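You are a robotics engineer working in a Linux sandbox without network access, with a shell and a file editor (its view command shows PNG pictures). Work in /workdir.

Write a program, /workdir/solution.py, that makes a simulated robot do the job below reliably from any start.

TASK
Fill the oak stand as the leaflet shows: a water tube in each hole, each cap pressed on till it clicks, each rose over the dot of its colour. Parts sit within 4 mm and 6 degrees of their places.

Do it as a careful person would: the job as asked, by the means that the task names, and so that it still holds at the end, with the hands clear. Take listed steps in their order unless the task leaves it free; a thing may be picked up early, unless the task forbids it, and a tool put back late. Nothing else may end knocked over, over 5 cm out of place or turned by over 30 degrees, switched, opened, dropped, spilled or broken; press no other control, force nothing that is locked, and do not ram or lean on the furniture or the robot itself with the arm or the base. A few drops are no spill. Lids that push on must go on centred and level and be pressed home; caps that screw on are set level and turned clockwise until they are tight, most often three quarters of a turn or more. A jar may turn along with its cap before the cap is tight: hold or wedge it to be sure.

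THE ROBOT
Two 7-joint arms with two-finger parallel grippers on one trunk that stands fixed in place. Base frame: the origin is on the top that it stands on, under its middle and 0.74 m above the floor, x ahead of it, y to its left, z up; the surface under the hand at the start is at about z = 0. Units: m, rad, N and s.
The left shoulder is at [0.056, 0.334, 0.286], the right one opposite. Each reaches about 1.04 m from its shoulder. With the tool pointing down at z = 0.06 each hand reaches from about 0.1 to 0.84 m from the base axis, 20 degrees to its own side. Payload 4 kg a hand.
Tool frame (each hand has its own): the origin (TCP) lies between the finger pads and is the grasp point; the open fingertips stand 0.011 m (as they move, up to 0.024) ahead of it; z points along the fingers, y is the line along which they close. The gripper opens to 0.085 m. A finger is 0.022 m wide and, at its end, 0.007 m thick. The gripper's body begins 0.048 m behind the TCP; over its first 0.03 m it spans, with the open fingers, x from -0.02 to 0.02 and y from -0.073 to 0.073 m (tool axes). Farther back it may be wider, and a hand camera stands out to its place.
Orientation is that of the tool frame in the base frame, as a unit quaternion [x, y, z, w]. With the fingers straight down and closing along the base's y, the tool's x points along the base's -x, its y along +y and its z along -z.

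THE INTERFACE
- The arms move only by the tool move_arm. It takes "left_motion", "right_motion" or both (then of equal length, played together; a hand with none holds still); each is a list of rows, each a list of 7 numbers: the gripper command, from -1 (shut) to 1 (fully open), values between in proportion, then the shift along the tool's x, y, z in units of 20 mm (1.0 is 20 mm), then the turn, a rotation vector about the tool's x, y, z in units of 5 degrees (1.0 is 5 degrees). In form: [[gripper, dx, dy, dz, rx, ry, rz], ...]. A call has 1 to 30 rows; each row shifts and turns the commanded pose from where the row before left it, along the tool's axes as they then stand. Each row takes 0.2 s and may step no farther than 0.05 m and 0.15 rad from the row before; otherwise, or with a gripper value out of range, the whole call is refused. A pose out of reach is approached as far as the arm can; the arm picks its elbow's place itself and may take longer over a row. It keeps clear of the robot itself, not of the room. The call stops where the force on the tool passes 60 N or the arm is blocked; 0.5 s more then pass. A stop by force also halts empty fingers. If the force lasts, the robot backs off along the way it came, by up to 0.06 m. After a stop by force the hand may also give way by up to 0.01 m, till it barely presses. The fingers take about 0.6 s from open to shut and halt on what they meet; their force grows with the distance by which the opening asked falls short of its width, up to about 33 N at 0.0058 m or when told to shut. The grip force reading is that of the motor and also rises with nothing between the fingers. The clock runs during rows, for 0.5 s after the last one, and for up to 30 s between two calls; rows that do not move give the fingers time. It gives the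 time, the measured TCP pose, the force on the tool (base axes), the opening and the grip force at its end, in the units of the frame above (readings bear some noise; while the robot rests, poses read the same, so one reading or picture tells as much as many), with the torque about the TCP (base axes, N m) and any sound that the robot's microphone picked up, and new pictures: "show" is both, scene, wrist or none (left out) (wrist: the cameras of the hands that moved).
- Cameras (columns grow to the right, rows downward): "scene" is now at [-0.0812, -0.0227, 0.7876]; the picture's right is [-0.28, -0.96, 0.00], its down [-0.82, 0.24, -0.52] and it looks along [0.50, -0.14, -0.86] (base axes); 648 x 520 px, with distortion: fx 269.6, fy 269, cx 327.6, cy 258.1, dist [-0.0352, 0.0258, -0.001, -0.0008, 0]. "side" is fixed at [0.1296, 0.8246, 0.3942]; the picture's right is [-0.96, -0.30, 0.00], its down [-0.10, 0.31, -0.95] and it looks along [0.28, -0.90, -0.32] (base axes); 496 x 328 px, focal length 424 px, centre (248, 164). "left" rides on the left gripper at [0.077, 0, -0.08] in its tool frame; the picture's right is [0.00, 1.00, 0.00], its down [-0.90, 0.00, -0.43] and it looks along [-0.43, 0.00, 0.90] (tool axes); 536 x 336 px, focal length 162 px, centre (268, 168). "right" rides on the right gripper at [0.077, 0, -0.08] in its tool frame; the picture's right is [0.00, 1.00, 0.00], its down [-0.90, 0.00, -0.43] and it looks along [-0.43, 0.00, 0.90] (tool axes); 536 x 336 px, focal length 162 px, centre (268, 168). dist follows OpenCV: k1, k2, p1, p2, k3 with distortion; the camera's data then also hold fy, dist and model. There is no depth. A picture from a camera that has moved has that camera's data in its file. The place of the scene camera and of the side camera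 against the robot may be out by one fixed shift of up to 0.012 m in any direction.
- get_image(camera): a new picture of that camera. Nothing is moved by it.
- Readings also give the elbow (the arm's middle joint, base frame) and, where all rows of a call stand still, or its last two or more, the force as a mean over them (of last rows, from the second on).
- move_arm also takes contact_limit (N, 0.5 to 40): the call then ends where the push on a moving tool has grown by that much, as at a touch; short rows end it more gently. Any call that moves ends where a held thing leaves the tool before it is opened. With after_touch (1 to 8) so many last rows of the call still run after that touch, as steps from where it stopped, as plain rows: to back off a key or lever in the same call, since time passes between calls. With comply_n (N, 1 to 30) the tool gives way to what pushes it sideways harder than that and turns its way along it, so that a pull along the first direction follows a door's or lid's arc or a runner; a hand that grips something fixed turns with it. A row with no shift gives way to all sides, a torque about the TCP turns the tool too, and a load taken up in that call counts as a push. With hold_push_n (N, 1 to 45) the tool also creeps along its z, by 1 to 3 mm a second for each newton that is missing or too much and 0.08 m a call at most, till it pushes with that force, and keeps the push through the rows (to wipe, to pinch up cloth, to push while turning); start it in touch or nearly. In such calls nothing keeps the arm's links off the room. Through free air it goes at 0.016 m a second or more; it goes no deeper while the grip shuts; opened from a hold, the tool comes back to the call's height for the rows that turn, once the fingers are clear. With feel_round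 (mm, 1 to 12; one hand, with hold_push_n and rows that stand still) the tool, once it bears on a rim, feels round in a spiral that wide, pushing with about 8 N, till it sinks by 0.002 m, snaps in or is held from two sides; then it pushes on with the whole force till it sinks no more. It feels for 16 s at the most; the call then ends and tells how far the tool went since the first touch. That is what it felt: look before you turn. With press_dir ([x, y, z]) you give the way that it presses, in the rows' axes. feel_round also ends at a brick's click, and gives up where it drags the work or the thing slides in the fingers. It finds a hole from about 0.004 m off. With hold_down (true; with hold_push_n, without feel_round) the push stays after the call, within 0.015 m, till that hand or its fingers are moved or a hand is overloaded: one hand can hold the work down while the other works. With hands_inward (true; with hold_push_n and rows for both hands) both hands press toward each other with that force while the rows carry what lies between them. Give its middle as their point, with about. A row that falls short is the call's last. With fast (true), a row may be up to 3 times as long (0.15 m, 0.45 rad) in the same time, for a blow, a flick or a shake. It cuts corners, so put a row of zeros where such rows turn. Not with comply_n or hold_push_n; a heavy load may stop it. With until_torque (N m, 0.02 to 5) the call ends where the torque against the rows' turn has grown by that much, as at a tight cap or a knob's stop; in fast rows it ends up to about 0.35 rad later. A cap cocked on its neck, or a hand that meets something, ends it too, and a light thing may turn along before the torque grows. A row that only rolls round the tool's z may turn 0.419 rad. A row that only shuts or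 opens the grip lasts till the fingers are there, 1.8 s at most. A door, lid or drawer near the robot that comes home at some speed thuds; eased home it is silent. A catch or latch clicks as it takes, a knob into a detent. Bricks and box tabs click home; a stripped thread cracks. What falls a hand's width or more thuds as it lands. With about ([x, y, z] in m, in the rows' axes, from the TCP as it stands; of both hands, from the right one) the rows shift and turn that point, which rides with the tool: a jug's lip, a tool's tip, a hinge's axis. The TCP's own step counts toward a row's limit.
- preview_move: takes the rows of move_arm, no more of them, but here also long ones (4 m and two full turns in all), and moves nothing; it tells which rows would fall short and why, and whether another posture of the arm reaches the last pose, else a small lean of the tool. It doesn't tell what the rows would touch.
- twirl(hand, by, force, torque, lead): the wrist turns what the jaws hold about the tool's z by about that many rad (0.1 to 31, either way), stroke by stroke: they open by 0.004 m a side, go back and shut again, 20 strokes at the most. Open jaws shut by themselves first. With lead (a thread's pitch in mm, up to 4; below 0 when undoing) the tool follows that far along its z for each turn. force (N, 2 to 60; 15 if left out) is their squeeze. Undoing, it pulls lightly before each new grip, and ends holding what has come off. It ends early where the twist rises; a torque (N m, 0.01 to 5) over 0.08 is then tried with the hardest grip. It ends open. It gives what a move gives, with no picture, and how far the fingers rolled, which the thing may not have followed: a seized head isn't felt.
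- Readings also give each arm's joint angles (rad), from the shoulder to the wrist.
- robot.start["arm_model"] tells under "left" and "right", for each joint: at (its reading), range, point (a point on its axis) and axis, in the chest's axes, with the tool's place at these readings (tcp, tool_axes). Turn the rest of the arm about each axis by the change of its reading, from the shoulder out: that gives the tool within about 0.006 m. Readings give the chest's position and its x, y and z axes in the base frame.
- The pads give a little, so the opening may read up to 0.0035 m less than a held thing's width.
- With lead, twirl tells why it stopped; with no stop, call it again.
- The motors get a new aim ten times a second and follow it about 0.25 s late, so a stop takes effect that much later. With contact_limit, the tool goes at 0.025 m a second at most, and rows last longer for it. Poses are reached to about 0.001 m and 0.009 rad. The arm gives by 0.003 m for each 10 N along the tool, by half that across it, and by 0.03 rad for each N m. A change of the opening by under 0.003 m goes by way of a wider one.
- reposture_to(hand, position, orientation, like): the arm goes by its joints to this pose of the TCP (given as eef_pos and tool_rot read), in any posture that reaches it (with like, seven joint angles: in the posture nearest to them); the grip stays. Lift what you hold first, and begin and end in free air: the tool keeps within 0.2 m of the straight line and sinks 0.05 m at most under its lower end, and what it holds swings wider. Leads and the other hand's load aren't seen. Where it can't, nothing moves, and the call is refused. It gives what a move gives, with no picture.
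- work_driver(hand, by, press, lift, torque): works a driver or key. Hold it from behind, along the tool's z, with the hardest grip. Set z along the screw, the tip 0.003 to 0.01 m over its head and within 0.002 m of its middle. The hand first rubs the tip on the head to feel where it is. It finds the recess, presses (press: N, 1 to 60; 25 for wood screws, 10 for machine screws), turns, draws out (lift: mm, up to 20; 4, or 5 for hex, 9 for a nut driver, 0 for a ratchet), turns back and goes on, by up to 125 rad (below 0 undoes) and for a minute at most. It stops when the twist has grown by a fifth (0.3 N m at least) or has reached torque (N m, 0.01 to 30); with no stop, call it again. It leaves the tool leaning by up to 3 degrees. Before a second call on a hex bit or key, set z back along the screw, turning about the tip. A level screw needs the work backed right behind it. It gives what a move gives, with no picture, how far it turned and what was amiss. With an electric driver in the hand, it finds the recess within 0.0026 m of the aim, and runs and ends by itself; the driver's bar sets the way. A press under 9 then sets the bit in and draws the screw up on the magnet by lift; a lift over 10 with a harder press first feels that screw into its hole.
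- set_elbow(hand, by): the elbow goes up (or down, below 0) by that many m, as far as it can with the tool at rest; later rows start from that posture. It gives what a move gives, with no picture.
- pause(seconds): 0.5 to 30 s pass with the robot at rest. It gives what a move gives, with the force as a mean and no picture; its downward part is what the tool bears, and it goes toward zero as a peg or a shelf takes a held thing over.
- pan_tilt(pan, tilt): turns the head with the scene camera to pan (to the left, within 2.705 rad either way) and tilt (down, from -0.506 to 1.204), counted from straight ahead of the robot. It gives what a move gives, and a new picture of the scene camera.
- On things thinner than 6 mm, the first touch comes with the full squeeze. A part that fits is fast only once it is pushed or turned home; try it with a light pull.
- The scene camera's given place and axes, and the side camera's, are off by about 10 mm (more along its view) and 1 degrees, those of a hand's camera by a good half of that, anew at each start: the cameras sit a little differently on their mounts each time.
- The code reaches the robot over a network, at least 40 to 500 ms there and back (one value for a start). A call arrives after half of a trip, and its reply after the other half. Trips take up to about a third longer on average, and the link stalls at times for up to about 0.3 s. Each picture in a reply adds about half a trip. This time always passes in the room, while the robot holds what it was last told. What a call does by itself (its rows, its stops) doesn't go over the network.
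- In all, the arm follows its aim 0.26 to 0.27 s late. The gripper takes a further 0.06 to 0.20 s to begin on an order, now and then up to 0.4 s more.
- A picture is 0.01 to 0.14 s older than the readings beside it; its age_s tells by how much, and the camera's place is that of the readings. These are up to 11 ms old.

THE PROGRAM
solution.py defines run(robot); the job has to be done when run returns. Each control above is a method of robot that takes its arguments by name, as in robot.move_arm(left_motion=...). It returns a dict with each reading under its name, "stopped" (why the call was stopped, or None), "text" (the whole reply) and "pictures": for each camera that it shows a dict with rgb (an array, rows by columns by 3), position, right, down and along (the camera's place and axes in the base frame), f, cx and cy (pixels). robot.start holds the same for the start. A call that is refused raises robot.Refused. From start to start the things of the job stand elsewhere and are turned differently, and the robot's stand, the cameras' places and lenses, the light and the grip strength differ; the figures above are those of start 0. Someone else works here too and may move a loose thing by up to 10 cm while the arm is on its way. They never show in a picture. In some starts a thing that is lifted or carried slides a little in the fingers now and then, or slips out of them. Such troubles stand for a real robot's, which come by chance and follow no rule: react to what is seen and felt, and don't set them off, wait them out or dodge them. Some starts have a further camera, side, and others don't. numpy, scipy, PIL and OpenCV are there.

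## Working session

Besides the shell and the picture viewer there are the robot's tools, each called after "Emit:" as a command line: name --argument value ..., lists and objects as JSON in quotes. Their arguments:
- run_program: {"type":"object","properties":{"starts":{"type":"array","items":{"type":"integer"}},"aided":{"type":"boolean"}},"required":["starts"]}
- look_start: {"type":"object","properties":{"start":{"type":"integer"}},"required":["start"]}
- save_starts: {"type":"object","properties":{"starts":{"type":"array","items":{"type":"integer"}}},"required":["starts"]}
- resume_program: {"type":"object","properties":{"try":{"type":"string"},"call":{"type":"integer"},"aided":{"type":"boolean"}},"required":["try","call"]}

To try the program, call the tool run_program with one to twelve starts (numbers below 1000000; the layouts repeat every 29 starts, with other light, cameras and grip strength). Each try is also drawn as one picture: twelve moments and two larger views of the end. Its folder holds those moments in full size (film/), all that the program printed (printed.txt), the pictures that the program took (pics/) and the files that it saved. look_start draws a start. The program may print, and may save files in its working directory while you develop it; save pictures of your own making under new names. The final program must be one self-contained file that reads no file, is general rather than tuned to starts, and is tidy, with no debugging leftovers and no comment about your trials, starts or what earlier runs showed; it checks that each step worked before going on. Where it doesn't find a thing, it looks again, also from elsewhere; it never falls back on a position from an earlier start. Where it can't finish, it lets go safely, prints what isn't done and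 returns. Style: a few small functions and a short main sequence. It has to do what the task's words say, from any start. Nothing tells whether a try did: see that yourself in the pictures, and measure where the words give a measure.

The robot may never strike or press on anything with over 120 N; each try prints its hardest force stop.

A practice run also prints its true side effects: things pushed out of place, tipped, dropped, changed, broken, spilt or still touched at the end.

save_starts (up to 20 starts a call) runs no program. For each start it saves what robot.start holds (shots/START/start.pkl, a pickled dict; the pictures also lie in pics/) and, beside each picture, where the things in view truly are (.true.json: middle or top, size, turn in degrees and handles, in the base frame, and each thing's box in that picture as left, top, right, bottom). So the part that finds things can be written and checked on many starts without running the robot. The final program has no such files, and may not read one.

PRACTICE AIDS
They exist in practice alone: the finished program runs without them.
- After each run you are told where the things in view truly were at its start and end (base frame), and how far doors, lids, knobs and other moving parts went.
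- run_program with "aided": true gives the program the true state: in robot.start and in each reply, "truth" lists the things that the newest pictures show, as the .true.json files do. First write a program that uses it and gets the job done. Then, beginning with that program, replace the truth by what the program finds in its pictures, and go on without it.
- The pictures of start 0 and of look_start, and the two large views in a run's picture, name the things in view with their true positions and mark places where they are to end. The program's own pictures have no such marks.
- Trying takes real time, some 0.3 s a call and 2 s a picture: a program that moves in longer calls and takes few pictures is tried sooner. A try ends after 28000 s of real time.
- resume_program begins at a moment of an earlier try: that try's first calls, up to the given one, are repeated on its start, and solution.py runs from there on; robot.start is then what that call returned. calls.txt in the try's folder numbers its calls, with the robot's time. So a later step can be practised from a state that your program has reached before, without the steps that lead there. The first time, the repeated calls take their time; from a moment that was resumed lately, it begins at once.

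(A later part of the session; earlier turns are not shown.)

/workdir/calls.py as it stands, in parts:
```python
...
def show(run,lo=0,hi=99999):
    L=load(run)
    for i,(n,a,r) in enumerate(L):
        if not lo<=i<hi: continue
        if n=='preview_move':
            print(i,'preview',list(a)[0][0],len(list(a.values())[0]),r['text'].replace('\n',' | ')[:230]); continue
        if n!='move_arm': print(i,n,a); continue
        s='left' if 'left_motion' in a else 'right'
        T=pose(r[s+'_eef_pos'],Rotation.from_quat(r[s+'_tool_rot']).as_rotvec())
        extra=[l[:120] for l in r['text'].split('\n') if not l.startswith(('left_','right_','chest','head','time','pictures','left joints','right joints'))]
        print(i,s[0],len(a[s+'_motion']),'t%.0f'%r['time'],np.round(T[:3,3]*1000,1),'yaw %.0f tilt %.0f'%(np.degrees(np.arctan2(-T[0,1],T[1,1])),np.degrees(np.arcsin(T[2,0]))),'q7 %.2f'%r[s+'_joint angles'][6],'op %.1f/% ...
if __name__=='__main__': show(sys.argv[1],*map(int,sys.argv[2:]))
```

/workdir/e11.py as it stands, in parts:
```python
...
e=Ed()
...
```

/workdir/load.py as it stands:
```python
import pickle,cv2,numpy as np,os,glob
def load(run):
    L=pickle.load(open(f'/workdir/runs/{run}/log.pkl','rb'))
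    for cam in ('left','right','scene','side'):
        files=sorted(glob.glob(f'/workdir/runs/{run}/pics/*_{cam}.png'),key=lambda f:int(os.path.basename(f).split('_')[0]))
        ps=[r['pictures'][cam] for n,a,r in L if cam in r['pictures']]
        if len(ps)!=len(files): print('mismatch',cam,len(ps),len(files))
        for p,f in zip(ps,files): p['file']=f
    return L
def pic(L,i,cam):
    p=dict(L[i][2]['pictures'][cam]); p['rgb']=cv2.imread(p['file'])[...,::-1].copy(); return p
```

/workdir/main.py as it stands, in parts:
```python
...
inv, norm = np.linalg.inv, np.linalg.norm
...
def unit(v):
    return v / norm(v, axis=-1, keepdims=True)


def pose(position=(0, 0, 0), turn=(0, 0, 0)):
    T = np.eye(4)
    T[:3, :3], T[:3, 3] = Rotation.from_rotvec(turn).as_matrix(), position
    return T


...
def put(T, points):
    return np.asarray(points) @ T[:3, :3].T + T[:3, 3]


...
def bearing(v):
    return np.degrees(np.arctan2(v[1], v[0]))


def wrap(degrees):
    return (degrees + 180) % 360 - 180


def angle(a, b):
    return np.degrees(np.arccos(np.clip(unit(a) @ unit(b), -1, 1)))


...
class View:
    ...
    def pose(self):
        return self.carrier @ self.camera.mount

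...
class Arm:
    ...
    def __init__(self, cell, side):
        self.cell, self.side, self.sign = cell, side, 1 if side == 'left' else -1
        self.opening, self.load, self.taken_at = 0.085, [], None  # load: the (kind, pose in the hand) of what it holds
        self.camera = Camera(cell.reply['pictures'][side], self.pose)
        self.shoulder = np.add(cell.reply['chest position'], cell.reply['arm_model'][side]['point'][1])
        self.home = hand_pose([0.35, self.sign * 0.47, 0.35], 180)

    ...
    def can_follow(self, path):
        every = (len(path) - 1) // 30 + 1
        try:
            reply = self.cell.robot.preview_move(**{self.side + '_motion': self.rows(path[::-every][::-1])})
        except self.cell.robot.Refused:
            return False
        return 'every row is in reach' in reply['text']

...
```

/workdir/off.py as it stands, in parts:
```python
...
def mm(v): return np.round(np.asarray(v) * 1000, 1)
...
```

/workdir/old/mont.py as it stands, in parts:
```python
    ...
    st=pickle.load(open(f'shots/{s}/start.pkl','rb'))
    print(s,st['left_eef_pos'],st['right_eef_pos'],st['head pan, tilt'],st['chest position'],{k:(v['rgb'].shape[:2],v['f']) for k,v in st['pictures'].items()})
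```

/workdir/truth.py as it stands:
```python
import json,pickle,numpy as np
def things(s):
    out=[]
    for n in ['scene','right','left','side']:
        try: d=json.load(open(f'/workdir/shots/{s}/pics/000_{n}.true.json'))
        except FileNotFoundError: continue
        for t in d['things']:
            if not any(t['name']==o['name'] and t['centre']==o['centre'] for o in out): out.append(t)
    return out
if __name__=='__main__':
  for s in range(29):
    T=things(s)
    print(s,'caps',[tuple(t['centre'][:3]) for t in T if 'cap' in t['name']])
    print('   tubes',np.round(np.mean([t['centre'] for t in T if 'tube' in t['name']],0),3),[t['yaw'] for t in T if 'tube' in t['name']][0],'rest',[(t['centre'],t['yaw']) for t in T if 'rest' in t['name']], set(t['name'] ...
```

```bash
cd /workdir; python3 - <<'E'
from off import *
run='042_start341'; L=load(run)
for i in list(range(250,300))+list(range(2310,2360)):
    n,a,r=L[i]
    if 'right' in list(a)[0] : continue
    if n!='preview_move': print(i,n,list(a)[0],len(list(a.values())[0]),mm(r['left_eef_pos']),round(bearing(Rotation.from_quat(r['left_tool_rot']).as_matrix()[:,0])),np.round(r['left_joint angles'],1),mm(r['left_elbow']),r['stopped'])
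    else: print(i,list(a)[0],len(list(a.values())[0]),r['text'][:230].replace('\n',' | '))
print(L[0][2]['arm_model']['left'])
E
grep -n "def look\|def follow" -A3 main.py | head; for r in runs/04[2]* runs/038* runs/036*; do python3 - $r <<'E'
import pickle,sys,numpy as np
L=pickle.load(open(sys.argv[1]+'/log.pkl','rb'))
np.set_printoptions(precision=1,suppress=True,linewidth=200)
for s in ('left','right'):
    q=np.array([r[s+'_joint angles'] for n,a,r in L if s+'_joint angles' in r]); e=np.array([r[s+'_elbow'] for n,a,r in L if s+'_elbow' in r])
    print(sys.argv[1][5:],s,q.min(0),q.max(0),'elbow z min',round(e[:,2].min(),2))
E
done
```

```text
250 move_arm left_motion 19 [352.2 470.  349.9] 0 [-0.4  0.   0.1  1.7 -0.   1.4  0.5] [ 71.  340.  706.4] None
263 left_motion 21 every row is in reach
264 move_arm left_motion 21 [ 394.3 -114.2  124.9] 120 [ 0.7  0.9  0.1  1.2 -0.6  1.3 -2.5] [305.6 119.9 550. ] None
266 move_arm left_motion 1 [ 394.5 -113.7  125.3] 120 [ 0.7  0.9  0.1  1.2 -0.6  1.3 -2.5] [307.1 117.6 555.3] None
276 move_arm left_motion 1 [ 394.5 -113.8  125.3] 120 [ 0.7  0.9  0.1  1.2 -0.6  1.3 -2.5] [307.1 117.6 555.3] None
279 left_motion 17 every row is in reach
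280 move_arm left_motion 13 [541.7 118.3 169.7] -165 [ 1.1  1.   1.5  1.5 -1.   1.5 -3.1] [241.9  15.2 495.5] None
281 move_arm left_motion 1 [541.8 118.4 169.6] -165 [ 1.1  1.   1.5  1.5 -1.   1.5 -3.1] [244.3  14.2 496.3] None
282 left_motion 5 every row is in reach
283 move_arm left_motion 5 [475.4  96.8  61.6] -165 [ 1.2  1.1  1.4  1.8 -1.2  1.3 -3. ] [200.1 -30.8 450. ] None
284 move_arm left_motion 1 [475.4  96.9  61.6] -165 [ 1.2  1.1  1.4  1.8 -1.2  1.3 -3. ] [201.7 -30.6 453.6] None
285 move_arm left_motion 1 [476.6  96.7  56.2] -165 [ 1.2  1.2  1.4  1.8 -1.2  1.3 -3. ] [201.7 -30.3 450.8] None
286 move_arm left_motion 6 [474.9  97.7  26.2] -165 [ 1.2  1.2  1.3  1.8 -1.2  1.3 -2.9] [206.5 -36.7 435. ] None
287 move_arm left_motion 2 [474.9  97.6  26.3] -165 [ 1.2  1.2  1.3  1.8 -1.2  1.3 -2.9] [206.5 -36.7 435. ] None
288 move_arm left_motion 6 [473.8  97.1  86.3] -165 [ 1.2  1.1  1.4  1.7 -1.1  1.3 -3. ] [193.2 -23.8 471.4] None
289 left_motion 24 left hand would fall short: row 2, 3, 4, 5, 6, 7, 8, 9, 10, 11, 12, 13, 22, 23, 24 (row 2: joint 6, 7 at its end (1 is at the shoulder); short by 0.012 m and 0.209 rad; another posture of the arm reaches the last pose)
290 left_motion 12 left hand would fall short: row 5, 6, 7, 8, 9 (row 5: joint 6, 7 at its end (1 is at the shoulder); short by 0.017 m and 0.0 rad; another posture of the arm reaches the last pose)
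291 left_motion 25 left hand would fall short: row 3, 4, 5, 6, 7, 8, 9, 10, 11, 12, 13, 14, 23, 24, 25 (row 3: joint 6, 7 at its end (1 is at the shoulder); short by 0.013 m and 0.209 rad; another posture of the arm reaches the last pose)
292 left_motion 12 left hand would fall short: row 7, 8, 9 (row 7: joint 6, 7 at its end (1 is at the shoulder); short by 0.011 m and 0.017 rad; another posture of the arm reaches the last pose)
293 left_motion 23 left hand would fall short: row 2, 3, 4, 5, 6, 7, 8, 9, 10, 11, 12, 13, 22, 23 (row 2: joint 6, 7 at its end (1 is at the shoulder); short by 0.013 m and 0.209 rad; another posture of the arm reaches the last pose)
294 left_motion 13 left hand would fall short: row 8, 9, 10 (row 8: joint 6, 7 at its end (1 is at the shoulder); short by 0.011 m and 0.0 rad; another posture of the arm reaches the last pose)
295 left_motion 25 left hand would fall short: row 2, 3, 4, 5, 6, 7, 8, 9, 10, 11, 12, 13, 22, 23, 24, 25 (row 2: joint 6, 7 at its end (1 is at the shoulder); short by 0.004 m and 0.07 rad; another posture of the arm reaches the last pose)
296 left_motion 12 left hand would fall short: row 4, 5, 6, 7, 8, 9 (row 4: joint 6, 7 at its end (1 is at the shoulder); short by 0.018 m and 0.0 rad; another posture of the arm reaches the last pose)
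297 left_motion 25 left hand would fall short: row 2, 3, 4, 5, 6, 7, 8, 9, 10, 11, 12, 13, 22, 23, 24, 25 (row 2: joint 6, 7 at its end (1 is at the shoulder); short by 0.006 m and 0.07 rad; another posture of the arm reaches the last pose)
298 left_motion 12 every row is in reach
299 move_arm left_motion 10 [ 263.3 -178.3  164.4] 150 [ 1.8  1.1  1.5  1.4 -1.1  1.6 -3.1] [-15.8 -39.8 473.3] None
2310 left_motion 22 left hand would fall short: row 1, 2, 3, 4, 5, 6, 7, 8, 9, 10, 11, 12, 13, 14, 15, 16, 17, 18, 19, 20, 21 (row 1: the arm would meet the robot's body; short by 0.025 m and 0.0 rad; another posture of the arm reaches the last pose)
2311 left_motion 23 left hand would fall short: row 1, 2, 3 (row 1: the arm would meet the robot's body; short by 0.033 m and 0.0 rad; another posture of the arm reaches the last pose)
2312 left_motion 21 left hand would fall short: row 1 (row 1: the arm would meet the robot's body; short by 0.009 m and 0.0 rad; another posture of the arm reaches the last pose)
2313 left_motion 22 left hand would fall short: row 1, 2, 3, 4, 5, 6, 7, 8, 9, 10, 11, 12, 13, 14, 15, 16, 17, 18, 19, 20, 21 (row 1: the arm would meet the robot's body; short by 0.025 m and 0.0 rad; another posture of the arm reaches the last pose)
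2314 left_motion 23 left hand would fall short: row 1, 2, 3 (row 1: the arm would meet the robot's body; short by 0.033 m and 0.0 rad; another posture of the arm reaches the last pose)
2315 move_arm left_motion 6 [ 264.2 -179.1  121.5] 150 [ 1.8  1.1  1.3  1.5 -1.1  1.4 -3.1] [-23.6 -33.1 484.3] None
2321 left_motion 18 left hand would fall short: row 1 (row 1: the arm would meet the robot's body; short by 0.009 m and 0.0 rad; another posture of the arm reaches the last pose)
2322 left_motion 16 left hand would fall short: row 1, 2 (row 1: the arm would meet the robot's body; short by 0.009 m and 0.0 rad; another posture of the arm reaches the last pose)
2323 left_motion 18 left hand would fall short: row 1 (row 1: the arm would meet the robot's body; short by 0.049 m and 0.0 rad; another posture of the arm reaches the last pose)
2324 left_motion 18 left hand would fall short: row 1 (row 1: the arm would meet the robot's body; short by 0.009 m and 0.0 rad; another posture of the arm reaches the last pose)
2325 left_motion 17 left hand would fall short: row 1 (row 1: the arm would meet the robot's body; short by 0.009 m and 0.0 rad; another posture of the arm reaches the last pose)
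2326 left_motion 18 left hand would fall short: row 1 (row 1: the arm would meet the robot's body; short by 0.049 m and 0.0 rad; another posture of the arm reaches the last pose)
2327 left_motion 18 left hand would fall short: row 1 (row 1: the arm would meet the robot's body; short by 0.009 m and 0.0 rad; another posture of the arm reaches the last pose)
2328 left_motion 17 left hand would fall short: row 1, 16 (row 1: the arm would meet the robot's body; short by 0.009 m and 0.0 rad; another posture of the arm reaches the last pose)
2329 left_motion 18 left hand would fall short: row 1 (row 1: the arm would meet the robot's body; short by 0.049 m and 0.0 rad; another posture of the arm reaches the last pose)
2330 left_motion 14 left hand would fall short: row 1 (row 1: the arm would meet the robot's body; short by 0.009 m and 0.0 rad; another posture of the arm reaches the last pose)
2331 left_motion 21 left hand would fall short: row 1 (row 1: the arm would meet the robot's body; short by 0.009 m and 0.0 rad; another posture of the arm reaches the last pose)
2332 left_motion 14 left hand would fall short: row 1, 2 (row 1: the arm would meet the robot's body; short by 0.025 m and 0.0 rad; another posture of the arm reaches the last pose)
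2333 left_motion 14 left hand would fall short: row 1 (row 1: the arm would meet the robot's body; short by 0.009 m and 0.0 rad; another posture of the arm reaches the last pose)
2334 left_motion 21 left hand would fall short: row 1 (row 1: the arm would meet the robot's body; short by 0.009 m and 0.0 rad; another posture of the arm reaches the last pose)
2335 left_motion 15 left hand would fall short: row 1, 2 (row 1: the arm would meet the robot's body; short by 0.025 m and 0.0 rad; another posture of the arm reaches the last pose)
2336 left_motion 14 left hand would fall short: row 1 (row 1: the arm would meet the robot's body; short by 0.009 m and 0.0 rad; another posture of the arm reaches the last pose)
2337 left_motion 21 left hand would fall short: row 1 (row 1: the arm would meet the robot's body; short by 0.009 m and 0.0 rad; another posture of the arm reaches the last pose)
2338 left_motion 15 left hand would fall short: row 1, 2 (row 1: the arm would meet the robot's body; short by 0.025 m and 0.0 rad; another posture of the arm reaches the last pose)
2339 left_motion 9 left hand would fall short: row 1 (row 1: the arm would meet the robot's body; short by 0.009 m and 0.0 rad; another posture of the arm reaches the last pose)
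2340 left_motion 22 every row is in reach
2341 move_arm left_motion 30 [284.3  12.5 206.9] -78 [ 1.1  0.5  0.5  1.7 -0.4  1.3  0.9] [145.8 165.4 664.3] None
2342 move_arm left_motion 14 [292.9  98.7 241.3] -180 [ 0.7  0.4  0.1  1.7 -0.3  1.5  2.7] [186.5 236.7 674.7] None
2343 move_arm left_motion 1 [293.   98.5 241.1] -180 [ 0.7  0.4  0.1  1.7 -0.3  1.5  2.7] [191.3 236.5 674.8] None
2344 left_motion 25 every row is in reach
2345 move_arm left_motion 25 [349.7 470.4 350.8] 0 [ 0.3  0.   0.7  1.7 -0.   1.4  0.5] [ 68.  336.2 706.7] None
2346 reposture_to hand 4 [350.  469.9 349.9] 0 [-0.6  0.  -0.1  1.7  0.   1.4  0.4] [ 66.4 338.7 706. ] None
{'at': [0.26773, 0.59638, -0.42778, 1.03952, 0.23544, 1.54811, 2.50926], 'range': [[-3.05433, 3.05433], [-2.19911, 2.19911], [-3.05433, 3.05433], [0.03491, 2.53073], [-3.05433, 3.05433], [-2.04204, 2.04204], [-3.05433, 3.05433]], 'point': [[0.06, 0.33, -0.1283], [0.0614, 0.3352, 0.0], [0.177, 0.3101, 0.1741], [0.2873, 0.2738, 0.3497], [0.4516, 0.1454, 0.3467], [0.5369, 0.0826, 0.3445], [0.537, 0.0824, 0.177]], 'axis': [[0.0, 0.0, -1.0], [0.2645, 0.9644, 0.0], [0.5416, -0.1485, 0.8274], [0.5717, 0.7867, -0.2329], [0.8058, -0.5918, -0.0213], [0.592, 0.806, 0.0003], [0.0013, -0.0005, -1.0]], 'slides': [False, False, False, False, False, False, False], 'tcp': [0.5372, 0.0823, 0.035], 'tool_axes': [[-1.0, 0.0011, -0.0013], [0.0011, 1.0, -0.0005], [0.0013, -0.0005, -1.0]]}
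496:    def follow(self, path, **options):
497-        """Plays the path; False if it ended early."""
498-        rows = self.rows(path)
499-        for i in range(0, len(rows), 30):
--
522:    def look(self, screens=()):
523-        self.follow([self.pose], show='wrist')
524-        screens = [*screens, *self.boxes(), *self.other.boxes()]
525-        return View(self.cell.reply['pictures'][self.side], self.camera, self.pose, screens)
--
042_start323 left [-1.6  0.  -1.8  1.2 -1.  -0.2 -2.7] [1.6 1.1 0.7 2.4 0.9 1.7 2.9] elbow z min 0.49
042_start323 right [-1.1  0.  -1.2  0.8 -1.1  0.6 -3.1] [1.2 1.1 1.1 2.4 0.8 1.9 2.6] elbow z min 0.47
042_start327 left [-1.8  0.  -1.7  1.2 -1.  -0.1 -2.8] [1.7 1.2 1.1 2.5 0.5 1.6 3. ] elbow z min 0.46
042_start327 right [-1.6 -0.1 -1.7  0.7 -1.   0.2 -2.9] [1.3 1.3 0.2 2.5 1.3 1.7 2.7] elbow z min 0.39
042_start328 left [-2.7 -0.8 -2.5  1.2 -1.6  0.2 -2.9] [1.7 1.3 0.8 2.5 1.1 1.9 2.9] elbow z min 0.41
042_start328 right [-1.6 -0.2 -2.   0.7 -1.   0.3 -3.1] [1.6 1.5 1.2 2.5 1.4 1.8 3.1] elbow z min 0.34
042_start331 left [-1.5  0.  -1.9  0.9 -0.7  0.4 -2.7] [1.6 1.2 0.7 2.4 1.3 1.7 2.8] elbow z min 0.42
042_start331 right [-1.6 -0.  -1.8  0.6 -1.   0.6 -3.1] [1.  1.3 1.1 2.4 1.  1.9 2.5] elbow z min 0.42
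042_start339 left [-0.9 -1.1 -1.   0.9 -1.3 -0.2 -2.4] [3.1 1.  2.  2.5 0.7 1.6 3.1] elbow z min 0.49
042_start339 right [-1.6 -0.3 -2.1  0.8 -1.   0.5 -3.1] [1.  1.7 1.1 2.4 1.  1.9 2.7] elbow z min 0.26
042_start341 left [-1.5 -0.6 -2.3  1.  -1.2  0.1 -3.1] [1.8 1.2 1.5 2.3 0.8 1.8 2.8] elbow z min 0.44
042_start341 right [-1.6 -1.  -2.   0.5 -1.   0.4 -2.5] [2.9 1.4 1.8 2.4 1.1 2.  3. ] elbow z min 0.38
038_start26 left [-1.6 -0.1 -2.1  0.9 -0.9 -0.  -2.9] [1.8 1.3 0.6 2.5 1.1 1.8 2.8] elbow z min 0.41
038_start26 right [-1.6 -0.9 -2.5  0.8 -0.9  0.4 -3.1] [2.8 1.8 1.6 2.5 1.4 2.  2.5] elbow z min 0.21
038_start3 left [-1.   0.  -1.1  1.1 -0.9  0.5 -2.5] [1.3 0.9 0.5 2.3 0.7 1.5 2.9] elbow z min 0.55
038_start3 right [-1.5  0.  -1.3  0.6 -1.2  0.1 -3.1] [1.3 1.2 1.3 2.4 0.8 1.8 2.7] elbow z min 0.44
038_start8 left [-2.4 -0.3 -2.   1.5 -1.   0.3 -2.8] [1.7 1.  0.7 2.5 0.9 1.5 2.8] elbow z min 0.53
038_start8 right [-1.6 -0.1 -1.4  0.5 -0.8  0.5 -2.9] [1.2 1.2 0.6 2.5 0.7 1.6 2.8] elbow z min 0.45
038_start9 left [-1.6  0.  -2.3  0.9 -1.  -0.  -2.8] [1.9 1.4 0.7 2.5 1.  2.  2.9] elbow z min 0.36
038_start9 right [-1.6 -0.2 -1.9  0.6 -1.1  0.4 -3. ] [1.4 1.4 1.6 2.5 0.9 1.9 2.9] elbow z min 0.35
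036_start16 left [-1.6  0.  -1.8  0.9 -1.   0.3 -2.7] [1.7 1.  0.8 2.4 1.2 1.5 2.6] elbow z min 0.5
036_start16 right [-1.6 -0.1 -1.8  0.8 -1.1  0.5 -3. ] [1.1 1.2 1.  2.4 1.1 1.8 2.5] elbow z min 0.46
036_start21 left [-1.7  0.  -2.   0.9 -1.   0.  -2.8] [1.7 1.4 0.7 2.5 1.4 1.7 2.8] elbow z min 0.37
036_start21 right [-1.6 -0.1 -1.8  0.9 -1.2  0.4 -3.1] [1.6 1.2 1.7 2.5 1.1 1.9 2.7] elbow z min 0.42
036_start26 left [-1.7  0.  -1.6  0.9 -0.9  0.2 -2.5] [1.8 1.2 0.7 2.5 0.9 1.5 2.7] elbow z min 0.43
036_start26 right [-1.6 -0.9 -1.5  1.  -0.8  0.5 -2.7] [2.8 1.  1.7 2.5 0.8 1.6 2.6] elbow z min 0.5
036_start8 left [-2.5 -0.7 -2.6  1.2 -1.  -1.7 -2.8] [1.8 1.1 0.6 2.5 2.9 1.7 2.9] elbow z min 0.47
036_start8 right [-1.7 -0.1 -1.5  0.6 -1.3  0.5 -3. ] [1.2 1.2 1.2 2.5 0.8 1.8 2.7] elbow z min 0.45
```

```bash
cd /workdir; cat > t_e.py <<'E'
from off import *
import glob
def forearms(sh,poses):
    line = np.array([put(T, -0.31 * Z) for T in poses]) - sh
    span, along = norm(line, axis=1), unit(line)
    elbow = 0.421 * np.cos(np.arccos(np.clip((span ** 2 + 0.0786) / (0.842 * span), -1, 1)) - [[0], [np.pi / 2]])
    f = unit(line - (elbow[0] * along.T + elbow[1] * unit(Z - along * along[:, 2:]).T).T)
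    return np.einsum('nij,ni->nj',np.array(poses)[:,:3,:3],f)
D=[]
for r in sorted(glob.glob('runs/042*')+glob.glob('runs/038*')+glob.glob('runs/036*')):
    L=pickle.load(open(r+'/log.pkl','rb'))
    for s,sign in (('left',1),('right',-1)):
        sh=np.add(L[0][2]['chest position'],L[0][2]['arm_model'][s]['point'][1]); last=None; bad=False
        for i,(n,a,rr) in enumerate(L):
            if n!='move_arm' or s+'_motion' not in a or len(a[s+'_motion'])<4: continue
            T=pose(rr[s+'_eef_pos'],Rotation.from_quat(rr[s+'_tool_rot']).as_rotvec()); f=forearms(sh,[T])[0]
            q=np.degrees(rr[s+'_joint angles']); nom=-sign*bearing(f); d=q[6]-nom; D.append(wrap(d))
            if abs(d)>50 and not bad: print(r[5:],s,i,len(a[s+'_motion']),'nominal %.0f'%nom,q.round(),mm(rr[s+'_elbow']),mm(T[:3,3]),'tilt %.0f'%angle(T[:3,2],-Z))
            bad=abs(d)>50
print(np.percentile(np.abs(D),[50,75,90,97,99]))
E
python3 t_e.py
```

```text
036_start16 left 97 12 nominal 135 [ -32.   47. -101.  125.   48.   74.   73.] [315.  500.5 574.6] [300.6 195.6 187.3] tilt 0
036_start16 left 111 4 nominal 111 [ 25.  53. -78. 104.  55.  72.  61.] [366.6 198.3 542.4] [218.1 -58.5 139.9] tilt 1
036_start16 left 137 27 nominal -145 [ -2.  41. -51. 121.   9.  17. 150.] [334.2 346.5 607.5] [316.5 -16.  108.2] tilt 30
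036_start16 right 135 14 nominal 128 [ -10.   45. -101.  129.   47.   70.   65.] [ 345.8 -395.8  588.6] [ 212.4 -129.3  176.3] tilt 0
036_start16 right 398 22 nominal 164 [  58.   23.   39.  122.  -21.   46. -175.] [ 152.7 -193.   672.9] [ 342.5 -166.8  130.8] tilt 4
036_start21 left 131 27 nominal -124 [  7.  36. -47. 136. -13.   1. 163.] [302.3 306.9 630.1] [221.7  -4.7  94.7] tilt 30
036_start21 left 173 12 nominal 166 [-48.  59. -99. 127.  29.  79.  94.] [288.6 603.8 512.4] [201.4 261.  184.6] tilt 30
036_start21 left 191 10 nominal 117 [ 37.  70. -69.  80.  36.  60.  67.] [380.7  98.8 439.3] [ 122.  -222.7   91.3] tilt 30
036_start21 left 206 8 nominal 141 [ -10.   48. -100.  115.   23.   75.   81.] [360.4 399.4 572.8] [145.7  99.3 241.3] tilt 25
036_start21 left 277 30 nominal 72 [-23.  47. -83. 124.  49.  58.   8.] [338.1 457.8 576.5] [308.3 148.5 130. ] tilt 7
036_start21 left 333 6 nominal 2 [ 37.  43. -46. 136.  50.  39. -50.] [291.6 160.1 594.7] [134.4 140.8  29.6] tilt 15
036_start21 left 470 29 nominal -166 [  7.  35. -57. 110.   2.  35. 153.] [295.4 309.5 634.7] [252.  -84.  188.7] tilt 30
036_start21 left 503 29 nominal -173 [ 12.  38. -57. 101.   8.  40. 147.] [312.3 287.3 619.9] [ 271.9 -122.8  203.3] tilt 30
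036_start21 right 111 10 nominal 70 [ 36.  40. -64. 125.  52.  47.  16.] [ 278.9 -180.6  614.5] [114.6  -8.2  94. ] tilt 1
036_start21 right 129 13 nominal 103 [ 12.  35. -94. 128.  40.  61.  52.] [ 293.2 -295.5  634.6] [116.  -80.4 178. ] tilt 0
036_start21 right 156 16 nominal 165 [   5.   52. -102.  129.   37.   76.   96.] [ 385.4 -312.8  552.2] [ 117.3 -150.   175.6] tilt 15
036_start21 right 362 13 nominal 167 [  44.   11.   49.  139.   -6.   37. -174.] [ 128.9 -276.   695.1] [ 278.4 -344.9  129.5] tilt 6
036_start21 right 395 24 nominal 141 [  93.   32.   73.  125.  -40.   55. -175.] [ 58.8 -99.4 639.1] [ 284.  -116.8  133.2] tilt 3
036_start21 right 425 23 nominal -165 [  44.   36.   95.  138.  -41.   57. -104.] [ 251.9 -166.2  621.7] [ 271.1 -417.2  133.4] tilt 4
036_start21 right 458 24 nominal 140 [  92.   43.   92.  132.  -44.   63. -157.] [ 61.8 -38.8 591.2] [ 280.4 -198.1  129.5] tilt 6
036_start21 right 490 23 nominal 166 [  80.   36.   96.  138.  -43.   59. -134.] [117.6 -84.3 619.1] [ 281.5 -267.7  134.3] tilt 3
036_start26 left 80 30 nominal -133 [ -7.  49. -57. 121.  22.  24. 154.] [370.8 377.5 568.4] [291.5  11.9  85.2] tilt 30
036_start26 left 108 27 nominal -135 [  0.  39. -49. 129.   9.  10. 148.] [322.4 337.  615.4] [277.3   0.9  94.5] tilt 30
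036_start26 left 282 10 nominal 170 [-18.  49. -78. 131.  28.  64. 112.] [355.  436.1 570. ] [152.2 213.1 132. ] tilt 30
036_start26 left 416 6 nominal 156 [ 45.  45. -45. 123.  46.  37. 102.] [274.4 126.7 586.7] [116.5  11.1  27.8] tilt 7
036_start26 left 424 18 nominal 156 [ 46.  45. -44. 123.  46.  36. 103.] [274.3 124.4 587.5] [115.8  11.6  26.4] tilt 7
036_start26 left 517 7 nominal 155 [ 46.  44. -43. 123.  44.  37. 105.] [266.5 125.6 591.9] [117.3  11.1  29.5] tilt 7
036_start26 left 525 18 nominal 155 [ 47.  44. -43. 123.  44.  37. 105.] [265.2 122.7 589.5] [114.2  13.   28.7] tilt 7
036_start26 left 621 11 nominal 39 [ 22.  71. -65.  84.  19.  49. -11.] [429.6 186.9 427.1] [ 197.8 -213.1  100.9] tilt 45
036_start26 left 660 7 nominal 155 [ 45.  45. -45. 123.  46.  37. 102.] [273.4 126.5 588.5] [114.8  12.   29.4] tilt 7
036_start26 right 18 16 nominal 149 [ 87. -50.  75. 113.  28.  85.  88.] [  54.1 -646.2  560.6] [ 303.8 -419.7  251.3] tilt 20
036_start26 right 24 8 nominal 145 [163. -44.  86. 113.  20.  77.  94.] [ 338.3 -403.9  590.9] [192.9 -99.1 241.8] tilt 25
036_start26 right 31 14 nominal 27 [130.  33. 100. 143. -43.  52.  91.] [ -84.6 -141.7  634.9] [ 162.4 -141.3  128.4] tilt 0
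036_start26 right 111 4 nominal 144 [ -5.  37. -78. 130.  29.  49.  89.] [ 303.  -363.2  625.2] [ 165.9 -109.2  138.8] tilt 14
036_start8 left 138 29 nominal -133 [  6.  43. -51. 126.  13.  15. 153.] [346.1 310.2 596.6] [232.1 -26.4  88.9] tilt 30
036_start8 left 181 13 nominal 159 [ -53.   49. -107.  132.   33.   74.   91.] [234.4 590.5 570. ] [214.6 270.  185.9] tilt 15
036_start8 left 207 17 nominal 153 [ -91.   64. -119.  117.   34.   95.   71.] [ 40.9 709.2 474.7] [249.6 419.7 248.1] tilt 20
036_start8 left 342 30 nominal 86 [-115.   39.  -98.  139.   -1.   53.   33.] [-59.2 556.6 619.2] [224.3 288.5 219. ] tilt 40
036_start8 left 354 30 nominal 135 [-111.   41. -126.  137.  -11.   49.   80.] [-51.1 576.5 609.9] [227.4 188.6 298.8] tilt 45
036_start8 left 528 30 nominal -165 [ 20.  44. -50.  86.   4.  54. 165.] [336.9 235.1 590.7] [ 287.3 -155.5  199.3] tilt 30
036_start8 right 169 10 nominal 169 [  8.  37. -76. 132.  30.  55. 118.] [ 311.7 -302.1  623.9] [ 118.5 -148.8  129.4] tilt 17
036_start8 right 377 10 nominal 180 [   9.   16.   16.  126.   -7.   42. -172.] [ 179.1 -319.7  688.9] [ 352.1 -348.5  133.6] tilt 3
036_start8 right 408 22 nominal 179 [  31.   31.   27.  110.  -28.   64. -167.] [ 250.1 -221.4  644.2] [ 367.1 -191.4  128.4] tilt 21
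036_start8 right 471 24 nominal 144 [  69.   34.   65.  119.  -33.   55. -174.] [ 155.7 -110.1  628.3] [ 364.4 -204.6  128.8] tilt 6
036_start8 right 515 24 nominal 166 [  60.   29.   69.  126.  -35.   52. -153.] [ 172.  -153.7  650.3] [ 353.6 -273.3  133.1] tilt 4
038_start26 left 81 30 nominal -132 [ -6.  47. -52. 122.  15.  23. 161.] [362.4 366.2 577.8] [290.5  18.8  80. ] tilt 30
038_start26 left 109 27 nominal -133 [  0.  40. -49. 129.   6.   9. 151.] [326.6 334.6 614.5] [275.7   0.1  92.4] tilt 30
038_start26 left 167 25 nominal -150 [ 31.  31. -32. 128. -15.   0. 139.] [249.1 223.9 648.6] [240.9 -87.6 107.2] tilt 30
038_start26 left 196 20 nominal 8 [ 83.  36.  -4. 115.  12.  -1. -97.] [ 98.   83.3 626.4] [  91.6 -220.9   80.5] tilt 30
038_start26 left 335 14 nominal -168 [ 49.  57. -67.  75.  55.  73. 155.] [297.9  70.8 518.2] [ 168.3 -250.3  160.5] tilt 7
038_start26 right 18 16 nominal 149 [ 87. -50.  75. 113.  28.  85.  87.] [  53.3 -652.1  561. ] [ 303.3 -418.8  251.1] tilt 20
038_start26 right 24 8 nominal 145 [163. -45.  86. 113.  21.  77.  93.] [ 340.3 -402.9  588.9] [193.  -98.3 241.6] tilt 25
038_start26 right 115 10 nominal 146 [ -2.  34. -70. 130.  25.  45.  95.] [ 287.3 -346.1  639.3] [ 165.9 -108.5  129.1] tilt 15
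038_start26 right 165 16 nominal 174 [ -28.   64. -102.  128.   32.   85.   97.] [ 385.3 -518.5  476.8] [ 168.3 -251.   176.7] tilt 30
038_start26 right 190 6 nominal 142 [ 19.  76. -77.  78.  43.  80.  91.] [ 446.1 -205.5  397.5] [264.7 104.8  84.9] tilt 30
038_start26 right 194 16 nominal 180 [ -52.   64. -105.  131.   31.   89.  101.] [ 282.3 -632.2  477. ] [ 170.2 -322.5  179.6] tilt 30
038_start26 right 362 7 nominal 154 [-28.  47. -50. 125.  10.  30.  97.] [ 327.7 -482.3  573.7] [ 319.5 -160.9   66.4] tilt 30
038_start26 right 381 4 nominal -178 [ -30.   98. -137.  141.   34.  111.   52.] [ 411.3 -554.1  229.3] [ 166.1 -326.9  129. ] tilt 23
038_start26 right 444 23 nominal 165 [  41.   23.   36.  118.  -27.   48. -175.] [ 193.7 -226.   670.4] [ 395.5 -218.1  135.8] tilt 6
038_start26 right 527 25 nominal 156 [  49.   46.   66.  106.  -32.   76. -163.] [ 268.8 -102.4  574.4] [ 384.6 -291.4  129.9] tilt 21
038_start26 right 560 20 nominal 179 [  41.   29.   66.  124.  -33.   52. -142.] [ 223.1 -201.7  650.2] [ 367.2 -365.2  133.3] tilt 4
038_start3 left 192 27 nominal -156 [  3.  40. -41. 110.  -7.  27. 166.] [327.9 322.3 610.5] [373.9 -30.4 121.6] tilt 30
038_start3 right 79 25 nominal -137 [ -4.  39. -45. 127.   3.   7. 147.] [ 317.6 -359.3  615.1] [347.7 -23.8  92. ] tilt 30
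038_start3 right 107 28 nominal -137 [-13.  48. -51. 119.  17.  21. 155.] [ 358.6 -407.4  573.5] [369.4 -44.3  78.5] tilt 30
038_start3 right 406 24 nominal 146 [  62.   39.   61.  107.  -40.   62. -175.] [196.2 -91.3 607.3] [ 435.7 -165.2  132.8] tilt 3
038_start3 right 446 6 nominal -172 [  10.   50.   57.  115.  -54.   51. -119.] [ 382.7 -278.3  550. ] [ 407.5 -506.9   35.2] tilt 3
038_start3 right 482 24 nominal 145 [  62.   43.   73.  113.  -41.   64. -166.] [204.7 -78.7 587.9] [ 415.1 -244.8  130.1] tilt 6
038_start3 right 513 23 nominal 162 [  49.   33.   68.  120.  -37.   56. -156.] [ 220.2 -156.9  637.3] [ 393.9 -311.6  134.2] tilt 4
038_start8 left 154 30 nominal -134 [  6.  44. -52. 126.  17.  15. 148.] [350.3 309.8 592.6] [227.8 -27.4  88.5] tilt 30
038_start8 left 204 4 nominal 168 [-25.  45. -70. 132.  24.  56. 114.] [321.5 461.9 586.3] [171.2 218.7 119.1] tilt 30
038_start8 left 229 17 nominal 152 [-102.   41. -101.  116.   21.   80.  100.] [ -7.5 596.7 605.8] [251.3 416.  249.6] tilt 20
038_start8 left 508 12 nominal 157 [-101.   48. -101.  111.   27.   86.  100.] [-10.9 627.8 570.9] [257.5 461.  250.1] tilt 20
038_start8 right 157 4 nominal 133 [  7.  32. -74. 130.  25.  44.  83.] [ 276.6 -309.4  642. ] [118.8 -79.  141.6] tilt 14
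038_start9 left 107 29 nominal -135 [ -2.  47. -54. 121.  18.  23. 155.] [366.5 349.9 575.5] [280.7  -4.6  85.1] tilt 30
038_start9 left 135 30 nominal -146 [  8.  50. -54. 113.  25.  24. 142.] [378.5 294.6 559.3] [278.3 -74.9  85.8] tilt 30
038_start9 left 190 24 nominal 161 [ 108.   34.   18.  120.   30.   -1. -140.] [ -5.9 103.9 633.7] [  65.9 -194.9   92.5] tilt 30
038_start9 left 290 5 nominal 131 [ 22.  43. -53. 120.  43.  42.  78.] [326.6 229.2 593.7] [212.5  25.7  62.9] tilt 7
038_start9 left 367 11 nominal -164 [ 35.  77. -73.  53.  41.  73. 160.] [402.8 104.2 385.9] [ 293.1 -285.7   91.4] tilt 30
038_start9 left 418 11 nominal -164 [ 35.  79. -76.  53.  45.  74. 159.] [404.5 105.7 373.3] [ 290.1 -285.4   91. ] tilt 30
038_start9 left 588 30 nominal -164 [ 20.  49. -50.  83.   8.  55. 165.] [357.3 230.2 568.5] [ 309.8 -160.3  178.4] tilt 30
038_start9 right 177 30 nominal 47 [  5.  53. -72. 101.  25.  57.  -6.] [ 392.2 -308.7  540.9] [238.9  56.1 167. ] tilt 29
038_start9 right 188 17 nominal 176 [ -29.   72. -110.  129.   33.   94.   89.] [ 401.1 -537.7  421.5] [ 170.4 -274.2  178.8] tilt 30
038_start9 right 485 6 nominal -180 [-43.  26. -29. 127.  30.  37. 160.] [ 187.3 -455.9  666.1] [ 331.8 -465.2   92.4] tilt 6
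038_start9 right 508 23 nominal 151 [  77.   23.   65.  130.  -30.   48. -175.] [ 108.8 -167.1  670.2] [ 302.1 -196.4  133.7] tilt 4
038_start9 right 541 23 nominal -157 [  23.   33.   87.  134.  -39.   54. -102.] [ 282.8 -249.4  632.7] [ 256.2 -492.6  132.7] tilt 4
038_start9 right 574 25 nominal 140 [  79.   42.   90.  132.  -38.   59. -156.] [126.2 -54.1 595.1] [ 298.9 -276.6  129.1] tilt 10
038_start9 right 611 22 nominal 176 [  60.   23.   84.  138.  -30.   47. -142.] [ 152.5 -191.7  674.4] [ 282.9 -345.4  134.7] tilt 3
042_start323 left 105 27 nominal -128 [-22.  42. -54. 129.   9.  19. 165.] [313.4 440.4 603.3] [322.9  95.8  94.3] tilt 30
042_start323 left 135 27 nominal -137 [-10.  45. -56. 123.  24.  18. 141.] [350.  390.7 584.7] [327.3  19.7  93.7] tilt 30
042_start323 left 164 30 nominal -153 [  4.  61. -64. 101.  40.  37. 134.] [423.8 309.2 494.2] [ 336.4 -103.2   84.3] tilt 30
042_start323 left 190 18 nominal 71 [ 57.  34. -26. 132. -28. -14. -46.] [190.4 142.5 637.6] [ 131.  -122.    79.9] tilt 30
042_start323 left 212 8 nominal 149 [-12.  56. -97. 103.  30.  87.  88.] [395.6 415.5 523.9] [243.   99.5 240.6] tilt 25
042_start323 right 405 22 nominal 161 [  62.   25.   41.  117.  -23.   49. -175.] [ 153.  -168.1  664.3] [ 354.  -138.4  134.5] tilt 4
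042_start323 right 469 22 nominal 157 [  67.   32.   63.  120.  -30.   53. -164.] [ 154.4 -123.4  640.7] [ 371.8 -218.7  130.7] tilt 6
042_start323 right 501 21 nominal 180 [  54.   30.   65.  122.  -34.   53. -141.] [ 195.  -157.7  646.5] [ 379.7 -285.8  132.4] tilt 4
042_start327 left 110 30 nominal -122 [ -8.  45. -57. 133.  22.  16. 151.] [346.6 379.8 589. ] [234.8  42.4  84.5] tilt 30
042_start327 left 136 29 nominal -134 [ -4.  47. -60. 125.  28.  21. 141.] [361.4 360.  579.9] [250.2  -4.4  96.1] tilt 30
042_start327 left 164 28 nominal -132 [ 22.  39. -41. 129.  19.   1. 124.] [302.  236.4 617.5] [218.9 -72.   81.4] tilt 30
042_start327 left 192 25 nominal -124 [ 46.  30. -23. 133.  14.  -8. 102.] [207.6 182.9 650.2] [193.1 -90.1  92. ] tilt 30
042_start327 left 380 30 nominal -169 [ 28.  52. -46.  78.  10.  67. 164.] [355.7 182.5 548.1] [ 271.4 -135.8  146.7] tilt 27
042_start327 left 569 29 nominal -173 [ 24.  36. -43. 103.  -5.  34. 156.] [289.8 236.8 626.5] [ 249.  -147.7  174.3] tilt 30
042_start327 right 314 11 nominal 111 [ 22.  48. -88. 117.  46.  66.  51.] [ 350.9 -225.3  569.4] [114.3  -6.4 162.9] tilt 7
042_start327 right 378 11 nominal 165 [  4.  43. -93. 130.  34.  67. 106.] [ 343.1 -324.1  595.3] [ 117.8 -150.2  163.1] tilt 15
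042_start327 right 398 7 nominal 128 [ 40.  59. -60. 106.  33.  35.  58.] [ 338.8 -106.7  504.7] [ 19.1 135.6  65. ] tilt 30
042_start327 right 454 30 nominal 170 [-22.  63. -85. 103.  43.  75. 108.] [ 403.6 -475.4  478.5] [ 365.  -122.5  142. ] tilt 21
042_start327 right 527 5 nominal 154 [-25.  57. -69. 111.  60.  67. 103.] [ 371.1 -487.6  520.5] [ 429.3 -244.2   66.7] tilt 6
042_start327 right 554 30 nominal 166 [-42.  49. -85. 123.  52.  66. 106.] [ 283.4 -544.8  565.8] [ 352.7 -271.5  131.3] tilt 4
042_start328 left 107 30 nominal -132 [ -4.  48. -54. 122.  19.  22. 155.] [365.3 357.2 570.8] [284.    2.3  80.2] tilt 30
042_start328 left 134 30 nominal -145 [  7.  51. -54. 113.  26.  25. 142.] [383.  299.4 552.4] [286.5 -70.7  78.8] tilt 30
042_start328 left 191 19 nominal 158 [ -59.  -35. -141.  122.  -93.   13.  -18.] [-79.1 128.  627.8] [  61.1 -170.1  103.2] tilt 30
042_start328 left 289 23 nominal -134 [-22.  68. -88. 111.  45.  61. 146.] [418.1 482.3 447.1] [317.3  63.  132.4] tilt 30
042_start328 left 365 18 nominal 125 [  9.  46. -72. 113.  52.  62.  75.] [360.6 293.6 583.2] [283.   22.2 127.9] tilt 0
042_start328 left 525 30 nominal 133 [-89.  48. -97. 108.  28.  84.  78.] [ 52.9 641.  570.1] [306.6 431.2 245.2] tilt 21
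042_start328 left 532 8 nominal 151 [-21.  47. -97. 114.  23.  79.  93.] [340.4 448.8 571.6] [194.3 142.3 239.6] tilt 25
042_start328 right 141 10 nominal 148 [  4.  33. -59. 135.  27.  37.  97.] [ 284.7 -319.6  642.4] [ 167.7 -129.    95.7] tilt 14
042_start328 right 197 4 nominal -177 [-33.  40. -72. 133.  24.  63. 136.] [ 278.9 -481.6  609.5] [ 169.4 -272.8  137.7] tilt 30
042_start328 right 442 4 nominal -174 [ -45.   74. -106.  140.   43.   79.   88.] [ 337.4 -625.6  407.7] [ 166.1 -279.6  122.3] tilt 26
042_start328 right 489 23 nominal 149 [  77.   24.   67.  130.  -33.   48. -175.] [ 112.2 -158.   666.2] [ 305.5 -197.   131.8] tilt 4
042_start328 right 548 11 nominal -157 [-83.  21. -56. 131.  27.  44. 176.] [  70.8 -477.7  677.3] [ 254.9 -493.5  132.9] tilt 3
042_start328 right 584 24 nominal 148 [  69.   23.   69.  134.  -24.   45. -174.] [ 129.7 -175.3  669. ] [ 299.3 -279.1  129.1] tilt 6
042_start328 right 618 22 nominal 175 [  44.   12.   57.  138.  -16.   39. -163.] [ 135.  -267.1  694.5] [ 282.5 -345.7  131.5] tilt 4
042_start331 left 134 30 nominal -153 [  4.  55. -52.  97.  18.  38. 157.] [401.9 312.6 531.2] [379.5 -76.4  88.3] tilt 30
042_start331 left 192 27 nominal -172 [ 19.  43. -35.  97.  -7.  30. 158.] [334.8 244.5 595.3] [ 382.8 -130.7  123.8] tilt 30
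042_start331 right 82 4 nominal 138 [  9.  54. -75. 101.  42.  68.  85.] [ 395.1 -284.5  533.6] [269.4  14.5 139.4] tilt 14
042_start331 right 109 4 nominal 127 [  3.  40. -74. 120.  48.  57.  77.] [ 325.  -322.5  609.5] [263.3 -57.4 140.7] tilt 1
042_start331 right 132 12 nominal 150 [-17.  47. -85. 115.  35.  71.  96.] [ 343.9 -428.4  582.7] [ 266.1 -130.8  177. ] tilt 15
042_start331 right 190 22 nominal 170 [ -42.   60. -105.  123.   42.   87.   97.] [ 320.9 -585.4  499.1] [ 269.4 -273.5  179.7] tilt 15
042_start331 right 420 23 nominal 158 [  45.   38.   43.   97.  -30.   61. -175.] [ 250.  -148.5  616.3] [ 489.3 -180.4  131.8] tilt 4
042_start331 right 483 25 nominal 156 [  43.   56.   65.   85.  -37.   88. -167.] [320.9 -94.3 517.8] [ 479.9 -259.9  128.2] tilt 21
042_start331 right 515 21 nominal 172 [  40.   41.   65.  107.  -41.   63. -147.] [ 281.9 -152.5  599.5] [ 468.  -331.9  132.3] tilt 3
042_start339 left 79 30 nominal -131 [ -8.  48. -57. 123.  24.  23. 152.] [368.2 378.4 564.8] [284.4  18.2  83.2] tilt 30
042_start339 left 108 27 nominal -135 [ -0.  39. -50. 129.  12.  10. 144.] [325.7 338.  614.3] [274.    0.2  95.5] tilt 30
042_start339 left 164 19 nominal 81 [ 81.  31.  -5. 129.  -2.  -9. -83.] [ 98.6 119.  645.6] [  87.6 -145.4   82.9] tilt 29
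042_start339 left 191 27 nominal -180 [ 38.  44. -31. 100.  -2.  19. 140.] [294.  156.5 587.3] [ 270.7 -216.    98.2] tilt 30
042_start339 left 217 10 nominal -178 [ 31.  49. -44. 100.  28.  20. 113.] [332.2 174.7 566.5] [ 270.1 -214.8   95.7] tilt 30
042_start339 left 510 30 nominal -153 [177. -62.  98. 100.  39.  51. 139.] [430.6 343.  493. ] [ 314.1 -116.4  182.4] tilt 35
042_start339 left 544 30 nominal -170 [ 35.  46. -29.  74. -11.  58. 175.] [309.7 162.4 580.1] [ 313.6 -215.4  181.7] tilt 30
042_start339 right 114 10 nominal 149 [  4.  37. -63. 133.  32.  38.  90.] [ 309.1 -320.3  620.9] [ 167.2 -108.8   93.7] tilt 15
042_start339 right 151 30 nominal 41 [  6.  51. -71. 102.  25.  54. -12.] [ 382.7 -302.   557.9] [237.   63.1 168.7] tilt 27
042_start339 right 155 4 nominal 124 [ 24.  77. -86.  79.  49.  75.  66.] [ 436.6 -171.8  388.2] [214.5 174.  120.6] tilt 30
042_start339 right 182 4 nominal 137 [ 23.  81. -93.  74.  53.  90.  81.] [ 448.7 -179.1  352.8] [247.5 130.9 121. ] tilt 30
042_start339 right 430 7 nominal -172 [-61.  30. -58. 122.  40.  52. 154.] [ 152.2 -519.9  650. ] [ 348.9 -458.7  130.8] tilt 6
042_start339 right 462 22 nominal 163 [  49.   21.   41.  124.  -20.   45. -175.] [ 165.4 -214.2  678.1] [ 355.5 -231.3  132.3] tilt 4
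042_start339 right 531 23 nominal 163 [  54.   26.   62.  127.  -25.   47. -160.] [ 177.2 -178.8  660.5] [ 351.8 -310.   129.7] tilt 6
042_start341 left 109 29 nominal -148 [ -0.  55. -54. 100.  19.  37. 159.] [402.4 342.1 532.2] [380.8 -45.3  85. ] tilt 30
042_start341 left 190 18 nominal -6 [ 59.  34. -16. 115. -12.   4. -58.] [189.5 130.9 632.5] [ 191.3 -194.5  101.5] tilt 30
042_start341 left 211 8 nominal 152 [-12.  55. -91.  96.  31.  91.  98.] [392.6 415.  525.7] [296.3 103.  238.5] tilt 25
042_start341 left 280 13 nominal 140 [  61.   59.   84.   83.  -59.   88. -175.] [241.9  15.2 495.5] [541.7 118.3 169.7] tilt 0
042_start341 left 2645 18 nominal 25 [ -84.   43. -113.   96.   40.  102.  -28.] [ 77.8 612.5 595.5] [346.7 470.1 352.5] tilt 0
042_start341 right 18 16 nominal 140 [109. -54.  88.  93.  34.  89.  88.] [ 179.8 -646.8  535.6] [ 431.6 -418.5  249.9] tilt 20
042_start341 right 24 8 nominal 153 [165. -57.  88.  96.  32.  93.  99.] [ 400.4 -410.9  521.6] [ 316.2 -100.6  238.2] tilt 25
042_start341 right 39 14 nominal -118 [ 94.  26.  88. 140. -38.  46. -67.] [  57.2 -137.   659.8] [ 265.7 -216.2  129.3] tilt 0
042_start341 right 177 30 nominal 45 [ -9.  49. -74. 103.  34.  64.  -6.] [ 365.5 -387.3  570.1] [342.3 -45.9 167. ] tilt 16
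042_start341 right 181 4 nominal 137 [ 14.  73. -88.  83.  58.  88.  83.] [ 450.  -240.6  413.1] [331.1  69.1 121.4] tilt 15
042_start341 right 2401 5 nominal -180 [-20.  22. -26. 130.  10.  47. 166.] [ 205.  -389.9  674.8] [ 270.6 -324.2  112.9] tilt 17
[19.63 35.57 50.04 72.79 96.33]
```

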